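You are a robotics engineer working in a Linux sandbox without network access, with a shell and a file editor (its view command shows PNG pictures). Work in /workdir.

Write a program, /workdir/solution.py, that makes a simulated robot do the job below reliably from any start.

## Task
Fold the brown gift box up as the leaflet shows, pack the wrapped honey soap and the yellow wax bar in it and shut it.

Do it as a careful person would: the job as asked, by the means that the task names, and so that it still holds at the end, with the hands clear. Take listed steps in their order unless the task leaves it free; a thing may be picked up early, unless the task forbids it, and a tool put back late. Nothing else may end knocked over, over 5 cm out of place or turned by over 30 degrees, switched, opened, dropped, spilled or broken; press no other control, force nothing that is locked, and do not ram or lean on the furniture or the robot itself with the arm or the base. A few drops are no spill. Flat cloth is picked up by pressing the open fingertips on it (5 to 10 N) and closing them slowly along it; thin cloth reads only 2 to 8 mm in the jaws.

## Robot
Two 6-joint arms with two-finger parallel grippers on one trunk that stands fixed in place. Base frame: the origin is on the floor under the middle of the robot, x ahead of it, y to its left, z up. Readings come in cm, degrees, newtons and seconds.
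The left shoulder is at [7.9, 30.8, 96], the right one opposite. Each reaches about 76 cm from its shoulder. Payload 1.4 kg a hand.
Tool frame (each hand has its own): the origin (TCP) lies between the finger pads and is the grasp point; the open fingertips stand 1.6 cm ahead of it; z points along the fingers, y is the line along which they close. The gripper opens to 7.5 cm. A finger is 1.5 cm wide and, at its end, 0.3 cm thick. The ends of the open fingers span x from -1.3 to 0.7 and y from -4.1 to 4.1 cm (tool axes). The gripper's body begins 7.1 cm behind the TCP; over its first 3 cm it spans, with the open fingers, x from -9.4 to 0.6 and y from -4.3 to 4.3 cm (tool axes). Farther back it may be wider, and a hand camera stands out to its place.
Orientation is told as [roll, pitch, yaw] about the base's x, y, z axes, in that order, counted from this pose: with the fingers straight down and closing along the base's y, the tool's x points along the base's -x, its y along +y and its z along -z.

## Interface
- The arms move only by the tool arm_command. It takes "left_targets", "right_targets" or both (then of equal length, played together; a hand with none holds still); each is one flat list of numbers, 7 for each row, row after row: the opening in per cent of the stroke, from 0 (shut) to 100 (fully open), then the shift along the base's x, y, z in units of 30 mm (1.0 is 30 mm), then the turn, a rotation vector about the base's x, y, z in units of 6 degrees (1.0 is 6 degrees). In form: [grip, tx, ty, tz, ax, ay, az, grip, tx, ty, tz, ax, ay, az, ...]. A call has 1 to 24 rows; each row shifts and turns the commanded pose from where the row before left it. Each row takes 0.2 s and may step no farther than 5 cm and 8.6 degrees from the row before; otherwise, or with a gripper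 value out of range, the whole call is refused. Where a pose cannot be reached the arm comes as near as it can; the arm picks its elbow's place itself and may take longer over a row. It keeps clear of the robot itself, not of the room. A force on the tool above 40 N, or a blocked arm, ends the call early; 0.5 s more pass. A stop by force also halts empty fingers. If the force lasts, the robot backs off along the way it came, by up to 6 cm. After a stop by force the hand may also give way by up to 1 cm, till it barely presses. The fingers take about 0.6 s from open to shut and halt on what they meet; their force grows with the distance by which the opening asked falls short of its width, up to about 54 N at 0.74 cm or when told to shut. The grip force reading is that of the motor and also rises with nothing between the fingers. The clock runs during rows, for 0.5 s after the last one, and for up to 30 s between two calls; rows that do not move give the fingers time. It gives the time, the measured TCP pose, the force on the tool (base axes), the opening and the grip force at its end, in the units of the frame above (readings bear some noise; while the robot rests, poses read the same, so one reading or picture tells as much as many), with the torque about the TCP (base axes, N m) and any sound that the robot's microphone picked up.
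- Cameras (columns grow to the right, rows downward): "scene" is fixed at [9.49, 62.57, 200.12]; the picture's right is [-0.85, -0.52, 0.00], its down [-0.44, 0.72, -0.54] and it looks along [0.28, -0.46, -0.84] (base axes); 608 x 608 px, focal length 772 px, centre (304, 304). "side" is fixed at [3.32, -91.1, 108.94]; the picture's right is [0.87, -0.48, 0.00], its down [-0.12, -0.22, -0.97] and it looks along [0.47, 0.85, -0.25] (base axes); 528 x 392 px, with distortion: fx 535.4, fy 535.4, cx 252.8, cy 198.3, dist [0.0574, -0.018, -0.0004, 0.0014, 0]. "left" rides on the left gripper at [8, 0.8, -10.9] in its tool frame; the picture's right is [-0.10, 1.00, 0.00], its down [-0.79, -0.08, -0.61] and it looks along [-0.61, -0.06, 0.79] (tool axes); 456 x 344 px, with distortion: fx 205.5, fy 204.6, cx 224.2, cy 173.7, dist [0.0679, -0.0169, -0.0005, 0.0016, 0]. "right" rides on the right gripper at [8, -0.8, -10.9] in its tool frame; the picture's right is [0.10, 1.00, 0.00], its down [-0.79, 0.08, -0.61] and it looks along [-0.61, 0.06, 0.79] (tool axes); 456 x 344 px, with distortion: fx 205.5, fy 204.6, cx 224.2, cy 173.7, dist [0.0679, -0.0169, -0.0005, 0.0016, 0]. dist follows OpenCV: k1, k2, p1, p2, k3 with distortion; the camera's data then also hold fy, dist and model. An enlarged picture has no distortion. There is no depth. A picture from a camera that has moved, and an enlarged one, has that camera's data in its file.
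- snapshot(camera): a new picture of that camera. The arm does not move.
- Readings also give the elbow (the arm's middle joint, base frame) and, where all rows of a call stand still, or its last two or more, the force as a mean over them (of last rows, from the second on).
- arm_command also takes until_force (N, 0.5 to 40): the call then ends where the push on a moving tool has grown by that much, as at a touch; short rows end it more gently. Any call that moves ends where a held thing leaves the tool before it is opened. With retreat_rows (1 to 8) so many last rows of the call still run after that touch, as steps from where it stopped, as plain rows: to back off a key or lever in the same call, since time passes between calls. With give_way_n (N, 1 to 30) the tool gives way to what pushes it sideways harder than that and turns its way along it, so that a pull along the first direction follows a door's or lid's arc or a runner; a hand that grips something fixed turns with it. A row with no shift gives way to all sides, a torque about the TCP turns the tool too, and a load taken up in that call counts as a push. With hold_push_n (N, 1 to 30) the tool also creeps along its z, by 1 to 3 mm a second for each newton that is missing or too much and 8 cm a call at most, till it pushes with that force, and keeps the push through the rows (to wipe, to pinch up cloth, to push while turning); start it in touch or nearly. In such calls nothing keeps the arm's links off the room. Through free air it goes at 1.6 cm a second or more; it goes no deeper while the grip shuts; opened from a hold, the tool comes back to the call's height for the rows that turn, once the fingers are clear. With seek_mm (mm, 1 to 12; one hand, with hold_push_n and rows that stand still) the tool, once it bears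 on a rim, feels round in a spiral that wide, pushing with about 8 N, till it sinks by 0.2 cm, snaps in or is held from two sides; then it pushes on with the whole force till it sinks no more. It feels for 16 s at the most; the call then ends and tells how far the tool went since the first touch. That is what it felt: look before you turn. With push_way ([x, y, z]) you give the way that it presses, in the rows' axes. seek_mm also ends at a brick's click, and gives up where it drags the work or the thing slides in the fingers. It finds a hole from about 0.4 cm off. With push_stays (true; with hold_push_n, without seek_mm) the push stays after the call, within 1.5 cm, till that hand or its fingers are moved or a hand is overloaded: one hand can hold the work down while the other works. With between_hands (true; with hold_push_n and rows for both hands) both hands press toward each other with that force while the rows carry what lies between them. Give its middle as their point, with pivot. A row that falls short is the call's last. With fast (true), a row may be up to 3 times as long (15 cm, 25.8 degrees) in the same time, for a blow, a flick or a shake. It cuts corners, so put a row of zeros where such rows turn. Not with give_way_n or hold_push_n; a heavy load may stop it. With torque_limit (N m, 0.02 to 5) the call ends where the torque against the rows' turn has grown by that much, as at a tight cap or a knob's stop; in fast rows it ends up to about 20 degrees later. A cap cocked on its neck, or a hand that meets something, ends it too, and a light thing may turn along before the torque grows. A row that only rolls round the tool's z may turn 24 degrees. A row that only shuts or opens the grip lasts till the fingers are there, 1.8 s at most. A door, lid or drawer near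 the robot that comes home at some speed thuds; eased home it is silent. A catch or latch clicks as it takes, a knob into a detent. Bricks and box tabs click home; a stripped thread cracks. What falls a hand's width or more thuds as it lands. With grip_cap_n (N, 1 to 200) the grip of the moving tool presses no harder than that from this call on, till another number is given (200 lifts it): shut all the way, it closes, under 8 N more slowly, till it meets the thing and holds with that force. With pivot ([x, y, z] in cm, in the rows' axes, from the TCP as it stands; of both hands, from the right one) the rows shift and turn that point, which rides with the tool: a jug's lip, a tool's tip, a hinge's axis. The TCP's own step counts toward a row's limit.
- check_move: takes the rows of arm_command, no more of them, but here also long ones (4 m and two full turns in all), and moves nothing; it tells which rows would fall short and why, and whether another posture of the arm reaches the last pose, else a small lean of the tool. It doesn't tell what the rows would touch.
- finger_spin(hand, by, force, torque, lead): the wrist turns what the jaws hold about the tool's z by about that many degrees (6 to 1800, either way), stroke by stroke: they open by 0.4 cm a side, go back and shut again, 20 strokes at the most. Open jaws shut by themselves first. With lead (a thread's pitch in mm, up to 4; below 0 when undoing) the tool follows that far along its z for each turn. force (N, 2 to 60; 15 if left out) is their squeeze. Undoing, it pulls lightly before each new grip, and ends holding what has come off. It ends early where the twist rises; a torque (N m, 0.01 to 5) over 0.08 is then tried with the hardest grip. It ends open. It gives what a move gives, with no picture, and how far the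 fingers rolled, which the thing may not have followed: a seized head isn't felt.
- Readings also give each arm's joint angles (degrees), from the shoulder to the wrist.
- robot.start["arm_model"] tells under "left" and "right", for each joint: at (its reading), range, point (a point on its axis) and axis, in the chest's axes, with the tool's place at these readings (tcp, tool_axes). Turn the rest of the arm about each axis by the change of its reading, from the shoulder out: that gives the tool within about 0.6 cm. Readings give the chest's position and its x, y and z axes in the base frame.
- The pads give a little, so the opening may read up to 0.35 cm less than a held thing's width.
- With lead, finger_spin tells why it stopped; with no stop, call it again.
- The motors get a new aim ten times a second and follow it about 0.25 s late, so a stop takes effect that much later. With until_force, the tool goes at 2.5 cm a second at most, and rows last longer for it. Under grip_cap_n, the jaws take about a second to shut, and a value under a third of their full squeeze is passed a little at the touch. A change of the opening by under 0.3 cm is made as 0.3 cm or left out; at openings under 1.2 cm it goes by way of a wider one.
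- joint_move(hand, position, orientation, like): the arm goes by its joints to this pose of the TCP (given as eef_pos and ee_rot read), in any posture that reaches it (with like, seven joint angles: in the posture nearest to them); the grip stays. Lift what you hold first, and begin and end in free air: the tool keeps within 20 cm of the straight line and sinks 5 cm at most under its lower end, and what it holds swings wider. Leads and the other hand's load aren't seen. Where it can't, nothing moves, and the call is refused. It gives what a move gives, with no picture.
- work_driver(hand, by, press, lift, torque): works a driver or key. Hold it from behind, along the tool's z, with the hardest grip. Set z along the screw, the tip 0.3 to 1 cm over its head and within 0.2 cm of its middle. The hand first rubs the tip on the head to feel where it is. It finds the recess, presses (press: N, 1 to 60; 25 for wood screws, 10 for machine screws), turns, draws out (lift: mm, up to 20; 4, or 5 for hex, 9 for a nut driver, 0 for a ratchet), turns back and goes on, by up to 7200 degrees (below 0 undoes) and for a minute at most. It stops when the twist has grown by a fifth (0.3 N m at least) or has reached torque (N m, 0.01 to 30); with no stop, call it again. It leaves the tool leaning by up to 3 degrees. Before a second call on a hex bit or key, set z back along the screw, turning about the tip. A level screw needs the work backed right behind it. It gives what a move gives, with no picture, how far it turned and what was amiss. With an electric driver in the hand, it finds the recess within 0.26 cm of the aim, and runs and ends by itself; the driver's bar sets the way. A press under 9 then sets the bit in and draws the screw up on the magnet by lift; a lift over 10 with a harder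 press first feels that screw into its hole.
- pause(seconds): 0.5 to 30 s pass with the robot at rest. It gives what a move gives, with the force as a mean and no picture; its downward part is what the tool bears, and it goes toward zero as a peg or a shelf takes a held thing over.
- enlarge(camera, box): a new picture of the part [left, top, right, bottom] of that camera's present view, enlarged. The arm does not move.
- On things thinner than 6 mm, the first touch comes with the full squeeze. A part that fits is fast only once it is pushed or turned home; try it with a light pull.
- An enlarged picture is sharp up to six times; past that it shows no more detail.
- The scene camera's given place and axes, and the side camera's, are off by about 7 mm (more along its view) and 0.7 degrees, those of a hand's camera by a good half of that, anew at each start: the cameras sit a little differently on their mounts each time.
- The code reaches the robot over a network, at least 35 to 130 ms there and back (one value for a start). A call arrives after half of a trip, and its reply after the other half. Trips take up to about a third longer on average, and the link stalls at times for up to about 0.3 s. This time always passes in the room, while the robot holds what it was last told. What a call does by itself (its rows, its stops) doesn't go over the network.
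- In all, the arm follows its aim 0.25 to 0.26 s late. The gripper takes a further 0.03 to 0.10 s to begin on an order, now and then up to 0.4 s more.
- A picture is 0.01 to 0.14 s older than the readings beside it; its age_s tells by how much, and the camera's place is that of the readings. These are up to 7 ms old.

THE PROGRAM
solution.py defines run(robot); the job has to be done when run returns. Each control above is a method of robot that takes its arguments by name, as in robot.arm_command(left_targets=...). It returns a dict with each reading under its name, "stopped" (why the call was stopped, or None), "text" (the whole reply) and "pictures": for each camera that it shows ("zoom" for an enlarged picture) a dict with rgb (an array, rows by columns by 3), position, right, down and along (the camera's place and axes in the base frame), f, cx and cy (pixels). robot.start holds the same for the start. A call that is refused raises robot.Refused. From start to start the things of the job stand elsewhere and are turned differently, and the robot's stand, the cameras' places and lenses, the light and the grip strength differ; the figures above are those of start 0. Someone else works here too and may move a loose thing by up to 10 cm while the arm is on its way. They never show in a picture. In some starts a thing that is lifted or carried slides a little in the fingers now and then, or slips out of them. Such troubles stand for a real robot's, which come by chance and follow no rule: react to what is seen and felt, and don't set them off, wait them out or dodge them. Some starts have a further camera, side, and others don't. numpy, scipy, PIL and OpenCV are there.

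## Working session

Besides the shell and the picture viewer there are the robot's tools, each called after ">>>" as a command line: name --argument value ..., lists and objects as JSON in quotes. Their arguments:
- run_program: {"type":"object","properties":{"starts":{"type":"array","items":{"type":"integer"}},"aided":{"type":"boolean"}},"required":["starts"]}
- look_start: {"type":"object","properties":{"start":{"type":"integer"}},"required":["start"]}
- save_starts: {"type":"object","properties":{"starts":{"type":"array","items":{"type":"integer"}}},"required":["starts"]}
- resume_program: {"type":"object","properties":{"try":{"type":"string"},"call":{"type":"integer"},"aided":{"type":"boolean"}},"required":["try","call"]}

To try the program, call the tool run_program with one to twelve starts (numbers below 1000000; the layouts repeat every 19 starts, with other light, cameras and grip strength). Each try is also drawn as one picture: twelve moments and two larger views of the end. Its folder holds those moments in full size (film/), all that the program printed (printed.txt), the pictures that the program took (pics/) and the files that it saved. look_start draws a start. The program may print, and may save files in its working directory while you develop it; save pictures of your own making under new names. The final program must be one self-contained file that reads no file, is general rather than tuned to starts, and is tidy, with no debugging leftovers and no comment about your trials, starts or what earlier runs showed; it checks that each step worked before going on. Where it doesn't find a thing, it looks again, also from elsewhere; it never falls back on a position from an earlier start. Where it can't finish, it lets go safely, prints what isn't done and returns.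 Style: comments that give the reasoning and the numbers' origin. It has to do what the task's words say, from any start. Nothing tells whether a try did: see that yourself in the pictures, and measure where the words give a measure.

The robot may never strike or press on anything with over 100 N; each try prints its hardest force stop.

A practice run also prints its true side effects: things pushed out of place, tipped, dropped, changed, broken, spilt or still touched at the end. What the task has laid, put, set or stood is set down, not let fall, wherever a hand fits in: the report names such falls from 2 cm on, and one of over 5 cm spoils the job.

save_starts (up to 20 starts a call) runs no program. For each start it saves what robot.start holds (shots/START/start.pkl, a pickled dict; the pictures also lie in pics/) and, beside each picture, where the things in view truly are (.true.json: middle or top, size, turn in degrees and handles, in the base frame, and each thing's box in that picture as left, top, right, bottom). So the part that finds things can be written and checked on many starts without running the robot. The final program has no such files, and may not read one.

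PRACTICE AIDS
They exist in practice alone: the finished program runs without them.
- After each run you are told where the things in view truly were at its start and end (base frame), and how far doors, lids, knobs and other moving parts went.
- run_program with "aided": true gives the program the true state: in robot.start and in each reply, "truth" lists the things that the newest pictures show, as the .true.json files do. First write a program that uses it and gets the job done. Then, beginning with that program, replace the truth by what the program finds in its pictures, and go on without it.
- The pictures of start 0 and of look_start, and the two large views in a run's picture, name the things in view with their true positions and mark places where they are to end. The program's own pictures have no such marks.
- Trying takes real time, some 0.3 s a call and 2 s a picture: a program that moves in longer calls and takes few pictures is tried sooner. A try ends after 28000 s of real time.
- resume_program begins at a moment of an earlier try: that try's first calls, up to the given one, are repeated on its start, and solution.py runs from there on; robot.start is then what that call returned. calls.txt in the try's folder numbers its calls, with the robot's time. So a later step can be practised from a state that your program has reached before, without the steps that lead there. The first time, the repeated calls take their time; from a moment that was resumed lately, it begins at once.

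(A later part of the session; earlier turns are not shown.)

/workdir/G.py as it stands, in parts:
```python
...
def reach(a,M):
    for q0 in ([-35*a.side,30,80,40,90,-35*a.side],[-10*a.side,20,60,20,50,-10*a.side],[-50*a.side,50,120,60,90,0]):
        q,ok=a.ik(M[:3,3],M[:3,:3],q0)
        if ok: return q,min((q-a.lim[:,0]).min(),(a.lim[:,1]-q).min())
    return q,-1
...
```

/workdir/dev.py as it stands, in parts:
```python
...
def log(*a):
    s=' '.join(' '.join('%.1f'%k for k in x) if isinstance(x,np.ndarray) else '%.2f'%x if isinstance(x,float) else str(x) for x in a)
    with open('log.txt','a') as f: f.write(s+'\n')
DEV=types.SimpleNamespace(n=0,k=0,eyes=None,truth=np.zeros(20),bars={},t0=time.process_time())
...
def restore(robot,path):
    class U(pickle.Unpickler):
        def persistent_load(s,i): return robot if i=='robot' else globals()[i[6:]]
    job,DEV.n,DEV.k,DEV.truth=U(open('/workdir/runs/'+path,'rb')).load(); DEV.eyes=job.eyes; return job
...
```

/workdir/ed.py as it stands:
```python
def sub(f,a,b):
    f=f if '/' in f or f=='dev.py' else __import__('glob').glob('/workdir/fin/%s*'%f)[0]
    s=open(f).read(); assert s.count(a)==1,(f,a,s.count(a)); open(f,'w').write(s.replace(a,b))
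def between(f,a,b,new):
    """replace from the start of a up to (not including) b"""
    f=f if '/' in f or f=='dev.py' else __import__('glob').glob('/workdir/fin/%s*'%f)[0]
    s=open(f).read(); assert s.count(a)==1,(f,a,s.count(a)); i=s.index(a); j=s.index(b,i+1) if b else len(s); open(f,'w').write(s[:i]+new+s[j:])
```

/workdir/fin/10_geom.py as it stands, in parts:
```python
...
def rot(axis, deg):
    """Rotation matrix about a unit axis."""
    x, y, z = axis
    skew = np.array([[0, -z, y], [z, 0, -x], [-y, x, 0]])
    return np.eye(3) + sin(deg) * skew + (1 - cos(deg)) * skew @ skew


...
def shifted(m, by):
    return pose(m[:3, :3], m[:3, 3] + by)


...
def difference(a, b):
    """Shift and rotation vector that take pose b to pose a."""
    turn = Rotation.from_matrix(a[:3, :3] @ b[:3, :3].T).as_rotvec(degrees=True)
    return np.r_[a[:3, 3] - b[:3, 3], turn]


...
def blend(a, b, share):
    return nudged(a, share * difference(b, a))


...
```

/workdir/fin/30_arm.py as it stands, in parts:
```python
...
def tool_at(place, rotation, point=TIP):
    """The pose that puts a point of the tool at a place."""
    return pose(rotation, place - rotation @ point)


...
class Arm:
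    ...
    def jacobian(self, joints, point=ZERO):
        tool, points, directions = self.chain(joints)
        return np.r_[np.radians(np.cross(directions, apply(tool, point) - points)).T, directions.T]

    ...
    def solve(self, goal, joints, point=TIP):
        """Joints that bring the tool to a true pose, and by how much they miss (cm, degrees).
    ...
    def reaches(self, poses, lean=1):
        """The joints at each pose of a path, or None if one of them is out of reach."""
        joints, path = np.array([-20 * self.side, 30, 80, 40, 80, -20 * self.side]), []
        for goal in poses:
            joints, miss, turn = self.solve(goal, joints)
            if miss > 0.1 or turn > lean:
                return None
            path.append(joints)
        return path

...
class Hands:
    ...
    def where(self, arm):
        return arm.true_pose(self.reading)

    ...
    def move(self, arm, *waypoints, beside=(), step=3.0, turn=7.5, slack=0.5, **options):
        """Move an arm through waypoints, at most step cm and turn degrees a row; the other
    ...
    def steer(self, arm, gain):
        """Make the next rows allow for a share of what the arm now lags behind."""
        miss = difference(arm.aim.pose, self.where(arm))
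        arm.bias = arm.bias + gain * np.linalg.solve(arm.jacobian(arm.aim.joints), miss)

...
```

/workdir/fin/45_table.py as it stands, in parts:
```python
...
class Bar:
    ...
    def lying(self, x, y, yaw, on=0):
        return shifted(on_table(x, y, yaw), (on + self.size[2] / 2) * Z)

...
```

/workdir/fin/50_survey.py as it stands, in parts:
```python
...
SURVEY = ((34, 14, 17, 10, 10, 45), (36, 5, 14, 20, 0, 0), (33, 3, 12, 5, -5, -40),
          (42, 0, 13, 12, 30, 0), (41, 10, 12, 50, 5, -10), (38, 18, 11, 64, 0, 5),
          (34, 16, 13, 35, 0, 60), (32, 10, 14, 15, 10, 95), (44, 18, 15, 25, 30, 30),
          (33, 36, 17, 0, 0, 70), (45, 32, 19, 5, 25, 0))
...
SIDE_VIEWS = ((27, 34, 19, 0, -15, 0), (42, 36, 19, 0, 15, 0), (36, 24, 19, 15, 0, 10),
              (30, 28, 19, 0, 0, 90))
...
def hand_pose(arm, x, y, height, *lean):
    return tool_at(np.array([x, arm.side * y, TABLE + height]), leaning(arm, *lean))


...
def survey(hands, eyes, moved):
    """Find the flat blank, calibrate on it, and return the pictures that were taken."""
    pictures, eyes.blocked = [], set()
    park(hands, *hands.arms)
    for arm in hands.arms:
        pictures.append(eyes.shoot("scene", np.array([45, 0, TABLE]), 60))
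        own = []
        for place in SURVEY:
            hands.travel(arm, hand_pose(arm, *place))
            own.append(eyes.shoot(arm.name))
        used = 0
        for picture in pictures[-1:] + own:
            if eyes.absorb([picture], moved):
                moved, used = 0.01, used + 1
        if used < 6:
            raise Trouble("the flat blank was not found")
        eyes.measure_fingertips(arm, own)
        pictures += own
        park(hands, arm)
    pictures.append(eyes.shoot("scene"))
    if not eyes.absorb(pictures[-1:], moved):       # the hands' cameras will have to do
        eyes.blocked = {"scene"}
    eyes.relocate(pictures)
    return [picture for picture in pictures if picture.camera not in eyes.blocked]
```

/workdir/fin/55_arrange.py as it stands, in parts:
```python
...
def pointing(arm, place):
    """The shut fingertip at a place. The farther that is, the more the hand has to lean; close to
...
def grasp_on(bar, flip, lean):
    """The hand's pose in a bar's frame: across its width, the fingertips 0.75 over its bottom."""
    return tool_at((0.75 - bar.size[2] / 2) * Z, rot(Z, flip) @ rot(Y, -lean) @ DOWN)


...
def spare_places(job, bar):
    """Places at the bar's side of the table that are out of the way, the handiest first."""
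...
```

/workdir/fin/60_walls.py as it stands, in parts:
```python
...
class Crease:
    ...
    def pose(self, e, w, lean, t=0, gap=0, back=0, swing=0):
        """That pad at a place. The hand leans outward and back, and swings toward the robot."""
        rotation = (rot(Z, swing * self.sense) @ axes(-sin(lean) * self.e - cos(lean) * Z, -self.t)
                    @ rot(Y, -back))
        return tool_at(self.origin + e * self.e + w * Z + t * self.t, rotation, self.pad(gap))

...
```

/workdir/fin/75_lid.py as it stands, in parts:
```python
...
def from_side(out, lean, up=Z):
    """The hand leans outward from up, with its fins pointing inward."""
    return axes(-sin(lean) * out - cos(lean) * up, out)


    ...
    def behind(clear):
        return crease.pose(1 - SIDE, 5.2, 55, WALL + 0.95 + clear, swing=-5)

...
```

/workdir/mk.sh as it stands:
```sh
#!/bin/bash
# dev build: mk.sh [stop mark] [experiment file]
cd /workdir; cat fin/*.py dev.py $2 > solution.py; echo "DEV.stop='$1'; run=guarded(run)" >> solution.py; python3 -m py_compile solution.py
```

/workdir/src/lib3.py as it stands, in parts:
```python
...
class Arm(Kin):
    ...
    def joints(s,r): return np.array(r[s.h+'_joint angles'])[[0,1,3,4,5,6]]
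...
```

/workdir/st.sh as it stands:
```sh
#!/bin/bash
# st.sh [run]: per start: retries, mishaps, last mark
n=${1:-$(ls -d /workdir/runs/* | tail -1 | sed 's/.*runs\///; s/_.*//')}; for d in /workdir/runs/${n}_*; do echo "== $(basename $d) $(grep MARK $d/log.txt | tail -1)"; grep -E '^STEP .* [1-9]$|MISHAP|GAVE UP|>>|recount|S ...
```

View /workdir/pics/sheet.png

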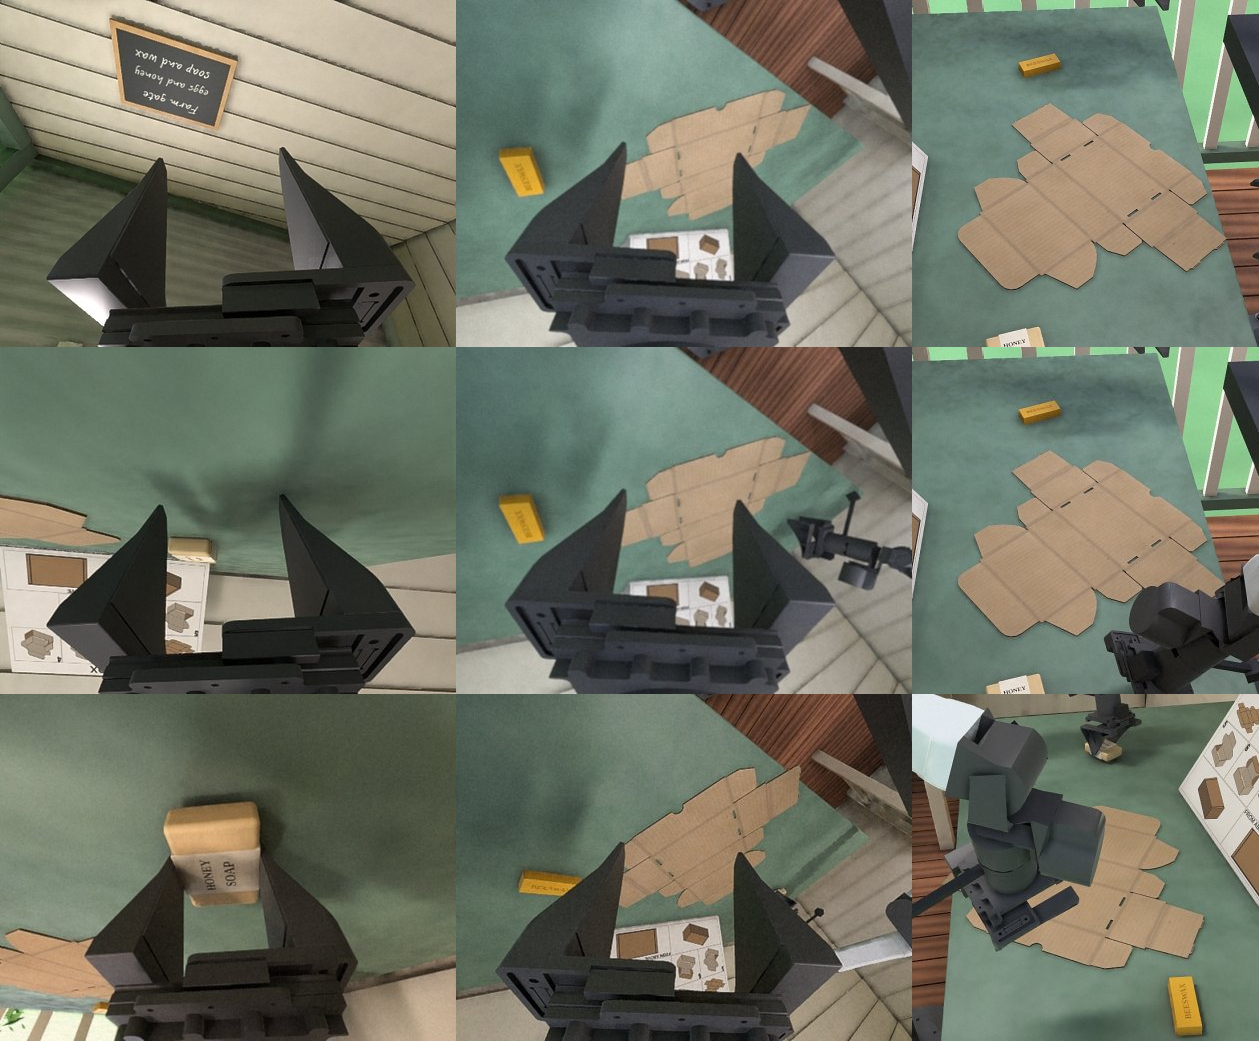

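```bash
cd /workdir && cat > t1.py <<'E'
from V import *
for s,(x,y,yaw) in ((361,(59.8,22.5,12)),(364,(58.8,33.5,125))):
    job=restore(None,'119_start%d/state_A.pkl'%s); arm=job.hands.left; bar=job.bars[0]
    bar.pose=bar.lying(x,y,yaw); print(s,bar.name,arm.points[1])
    place=next(spare_places(job,bar))
    flip=0 if abs(yaw)<90 else 180
    for lean in (12,0,24,32):
        grasp=grasp_on(bar,flip,lean); goal=place@pose(rot(Z,0 if grasp[1,1]>0 else 180))
        poses=[shifted(bar.pose,7*Z),shifted(bar.pose,2.5*Z),bar.pose]+[shifted(blend(bar.pose,goal,t),Z) for t in np.linspace(0,1,9)]
        j=np.array([-20,30,80,40,80,-20]); print(' lean',lean)
        for m in poses[:7]:
            j,miss,turn=arm.solve(m@grasp,j); print('   ',j,round(miss,2),round(turn,1),np.linalg.svd(arm.jacobian(j))[1][-1].round(3))
job=restore(None,'119_start364/state_A.pkl'); arm=job.hands.left
print([np.linalg.svd(arm.jacobian(arm.reaches([hand_pose(arm,*p)],40)[0]))[1][-1].round(3) for p in SURVEY])
E
python3 t1.py
```

```text
361 soap [ 7.87 30.76 95.99]
 lean 12
    [ 8.28 74.09 19.   74.34 94.15 19.46] 0.56 1.4 0.015
    [ 8.27 81.57 13.77 72.8  94.16 19.46] 0.0 0.3 0.0
    [ 8.25 79.76 23.16 65.55 94.16 19.45] 0.0 0.0 0.028
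    [ 8.26 80.   20.38 68.03 94.16 19.46] 0.0 0.0 0.019
    [ 6.39 64.25 51.96 52.07 93.53 16.15] 0.01 0.0 0.109
    [ 4.32 56.44 67.25 44.41 92.82 12.64] 0.01 0.0 0.148
    [ 2.02 50.37 78.89 38.68 92.07  8.9 ] 0.01 0.0 0.176
 lean 0
    [ 6.85 78.88 10.27 83.46 90.18 18.71] 2.77 7.8 0.01
    [ 6.9  76.32 25.27 71.35 90.05 18.9 ] 2.43 6.3 0.034
    [ 6.9  86.38 10.27 77.23 90.07 18.84] 2.23 6.5 0.01
    [ 6.9  77.95 25.27 69.94 90.06 18.89] 2.34 6.1 0.034
    [ 5.23 85.32 10.27 81.46 90.12 15.49] 1.1 3.4 0.01
    [ 3.39 86.87  7.22 86.   90.18 12.03] 0.0 0.2 0.019
    [ 1.32 64.91 51.53 63.46 90.21  8.48] 0.0 0.0 0.108
 lean 24
    [ 9.78 53.52 60.32 43.3  98.61 19.63] 0.0 0.0 0.13
    [ 9.75 56.62 65.   35.51 98.6  19.61] 0.01 0.0 0.142
    [ 9.74 58.96 66.47 31.71 98.6  19.6 ] 0.0 0.0 0.146
    [ 9.74 57.95 66.02 33.17 98.6  19.6 ] 0.01 0.0 0.145
    [ 7.7  51.36 78.87 26.49 97.25 16.29] 0.01 0.0 0.176
    [ 5.41 45.83 89.46 21.06 95.78 12.78] 0.01 0.0 0.199
    [ 2.84 40.97 98.61 16.48 94.17  9.01] 0.0 0.0 0.217
 lean 32
    [ 10.84  45.84  76.95  26.79 101.72  19.25] 0.03 0.0 0.171
    [ 10.83  50.06  80.22  19.33 101.73  19.24] 0.01 0.0 0.179
    [ 10.82  52.86  81.24  15.51 101.72  19.23] 0.0 0.0 0.181
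    [ 10.82  51.67  80.95  16.98 101.72  19.23] 0.01 0.0 0.181
    [ 8.67 46.12 91.82 11.1  99.89 16.  ] 0.01 0.0 0.204
    [  6.22  41.21 101.28   6.04  97.89  12.56] 0.0 0.0 0.223
    [  3.45  36.79 109.66   1.67  95.69   8.86] 0.0 0.0 0.238
364 soap [ 7.81 30.85 96.01]
 lean 12
    [ -2.81  74.86  16.88  80.75  80.35 -57.45] 0.08 0.8 0.009
    [ -2.86  74.11  28.63  70.65  80.33 -57.51] 0.0 0.0 0.043
    [ -2.88  74.51  33.52  65.34  80.33 -57.53] 0.0 0.0 0.057
    [ -2.87  74.12  32.01  67.23  80.33 -57.52] 0.0 0.0 0.053
    [ -3.82  63.43  53.34  55.6   81.07 -51.56] 0.0 0.0 0.112
    [ -4.86  56.58  66.74  48.13  81.89 -45.71] 0.01 0.0 0.147
    [ -6.01  51.08  77.34  42.23  82.79 -40.01] 0.0 0.0 0.172
 lean 0
    [  0.61  81.11   5.73  86.    90.53 -55.12] 0.7 6.1 0.024
    [  0.56  78.7   20.73  77.81  90.5  -55.02] 1.4 2.7 0.021
    [  0.53  88.74   5.73  82.98  90.48 -55.01] 1.23 2.4 0.024
    [  0.54  80.33  20.73  76.37  90.49 -55.01] 1.3 2.5 0.021
    [ -0.54  84.05  12.9   82.1   90.49 -48.95] 0.0 0.8 0.003
    [ -1.81  84.19  13.27  86.    90.45 -42.73] 0.0 3.6 0.001
    [ -3.11  62.26  56.76  60.91  90.53 -37.64] 0.0 0.0 0.122
 lean 24
    [ -6.5   59.38  48.21  60.2   69.53 -59.56] 0.0 0.0 0.098
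    [ -6.55  61.58  54.32  51.9   69.52 -59.61] 0.01 0.0 0.114
    [ -6.58  63.61  56.18  48.04  69.52 -59.64] 0.0 0.0 0.119
    [ -6.58  62.71  55.59  49.52  69.52 -59.64] 0.01 0.0 0.117
    [ -7.44  55.02  70.76  39.9   70.89 -53.42] 0.0 0.0 0.155
    [ -8.35  48.88  82.71  32.12  72.46 -47.36] 0.01 0.0 0.183
    [ -9.33  43.64  92.76  25.57  74.2  -41.48] 0.0 0.0 0.204
 lean 32
    [ -9.05  54.38  59.32  50.8   62.02 -60.49] 0.0 0.0 0.126
    [ -9.1   57.52  63.92  43.09  62.01 -60.54] 0.01 0.0 0.137
    [ -9.13  59.88  65.32  39.35  62.   -60.58] 0.0 0.0 0.141
    [ -9.13  58.86  64.88  40.79  62.   -60.58] 0.01 0.0 0.14
    [ -9.97  51.53  79.44  30.56  63.75 -54.09] 0.0 0.0 0.174
    [-10.84  45.53  91.26  22.02  65.79 -47.84] 0.0 0.0 0.199
    [-11.73  40.35 101.36  14.68  68.07 -41.83] 0.0 0.0 0.219
[np.float64(0.24), np.float64(0.207), np.float64(0.204), np.float64(0.217), np.float64(0.196), np.float64(0.147), np.float64(0.228), np.float64(0.258), np.float64(0.25), np.float64(0.254), np.float64(0.223)]
```

```bash
cd /workdir && python3 - <<'E'
from ed import *
sub('30','''        """The joints at each pose of a path, or None if one of them is out of reach."""''',
'''        """The joints at each pose of a path, or None if one of them is out of reach. The arm is
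        stretched straight when the elbow reads 13 degrees, and steers badly near that."""''')
sub('30','''            if miss > 0.1 or turn > lean:
                return None''','''            if miss > 0.1 or turn > lean or joints[2] < 35:
                return None''')
sub('30','''        """Make the next rows allow for a share of what the arm now lags behind."""
        miss = difference(arm.aim.pose, self.where(arm))
        arm.bias = arm.bias + gain * np.linalg.solve(arm.jacobian(arm.aim.joints), miss)''',
'''        """Make the next rows allow for a share of what the arm now lags behind, except along a
        way in which it can hardly move."""
        miss = difference(arm.aim.pose, self.where(arm))
        arm.bias = arm.bias + gain * np.linalg.lstsq(arm.jacobian(arm.aim.joints), miss, rcond=0.03)[0]''')
sub('50','''        eyes.blocked = {"scene"}
''','''        eyes.blocked = {"scene"}
        log("BLOCKED")  #DEV
''')
E
sed -i 's/SLACK|Error/SLACK|BLOCKED|Error/' st.sh
cat > t2.py <<'E'
from V import *
# singular values over all poses used in real runs
job=restore(None,'119_start364/state_A.pkl'); arm=job.hands.left
import itertools
for p in [hand_pose(arm,*q) for q in SURVEY+SIDE_VIEWS]+[tool_at(np.array([38,y,78]),from_side(Y,l)) for y in (5,12,20) for l in (20,50,72)]:
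    j=arm.reaches([p],40); s=np.linalg.svd(arm.jacobian(j[0]))[1]; print(j[0].round(),(s[-1]/s[0]).round(3))
for d in (50,55,58,62,66,70):
    j=arm.solve(pointing(arm,arm.points[1]*(1,1,0)+(d,0,74.3)),np.array([-20,30,80,40,80,-20])); print(d,j)
E
python3 t2.py
```

```text
[ 30.   9. 107.  51.  86. -14.] 0.125
[29. 27. 93. 50. 72. 30.] 0.106
[35. 31. 90. 60. 83. 75.] 0.105
[ 41.  25.  99.  25. 101.  41.] 0.105
[  8.  30. 108.  25.  42.  28.] 0.096
[ -6.  39. 103.  50.  27. -18.] 0.072
[ 13.  11. 117.  43.  56. -44.] 0.113
[ 41.   5. 119.  38.  85. -52.] 0.131
[ 12.   8. 119.  17.  75.  -7.] 0.123
[ -3.   5. 112.  64.  91. -73.] 0.134
[ -5.  12. 100.  43.  84.  -3.] 0.113
[ -7.  12. 103.  80.  92.  -6.] 0.135
[-9. 16. 93. 56. 88. -9.] 0.111
[ 4. 17. 94. 68. 75. -6.] 0.115
[ 16.  -4. 116.  68.  90. -74.] 0.141
[ 36.  35. 102.  31.  74. -53.] 0.109
[ 24.  30. 122.   2.  45. -56.] 0.097
[ 16.  38. 131. -30.  24. -47.] 0.063
[ 27.  29. 112.  30.  72. -62.] 0.117
[ 13.  28. 124.  13.  42. -71.] 0.089
[  4.  37. 126.   4.  19. -77.] 0.044
[ 14.  25. 118.  32.  71. -75.] 0.121
[ -1.  30. 121.  31.  40. -92.] 0.087
[ -10.   44.  113.   48.   21. -116.] 0.054
50 (array([-0.58, 57.51, 69.65, 32.56, 90.25, -0.86]), np.float64(0.0017918384800011714), np.float64(0.003556430117219277))
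55 (array([-0.55, 63.21, 60.14, 29.25, 90.17, -0.85]), np.float64(0.011060966006141872), np.float64(0.015222633412031538))
58 (array([-0.53, 67.53, 52.93, 27.89, 90.12, -0.85]), np.float64(0.0011690161133190093), np.float64(0.004192885067745417))
62 (array([-0.51, 76.19, 37.51, 29.51, 90.07, -0.84]), np.float64(0.0015822989751418527), np.float64(0.009537026354611362))
66 (array([-0.5 , 85.23, 21.99, 30.14, 90.02, -0.84]), np.float64(0.7498511438362664), np.float64(1.1971428257786636))
70 (array([-0.5 , 88.15, 19.  , 25.04, 89.97, -0.86]), np.float64(2.8078660048820234), np.float64(4.444996082099921))
```

```bash
cd /workdir && sed -i 's/rcond=0.03/rcond=0.02/' fin/30_arm.py && grep -n "reaches(\|can_follow(" fin/*.py | cut -c1-140; ./mk.sh
```

```text
fin/30_arm.py:156:    def reaches(self, poses, lean=1):
fin/30_arm.py:314:    def can_follow(self, arm, poses, lean=1):
fin/30_arm.py:316:        path = arm.reaches(poses, lean)
fin/55_arrange.py:99:        if count > 1 and all(arm.reaches([pointing(arm, p) for p in track[::-3]] + [pointing(arm, track[0])])
fin/55_arrange.py:147:            if job.table.room(body).min() > -2 and job.hands.can_follow(arm, poses):
fin/65_sides.py:27:        if hands.can_follow(arm, approach, lean=10):
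```

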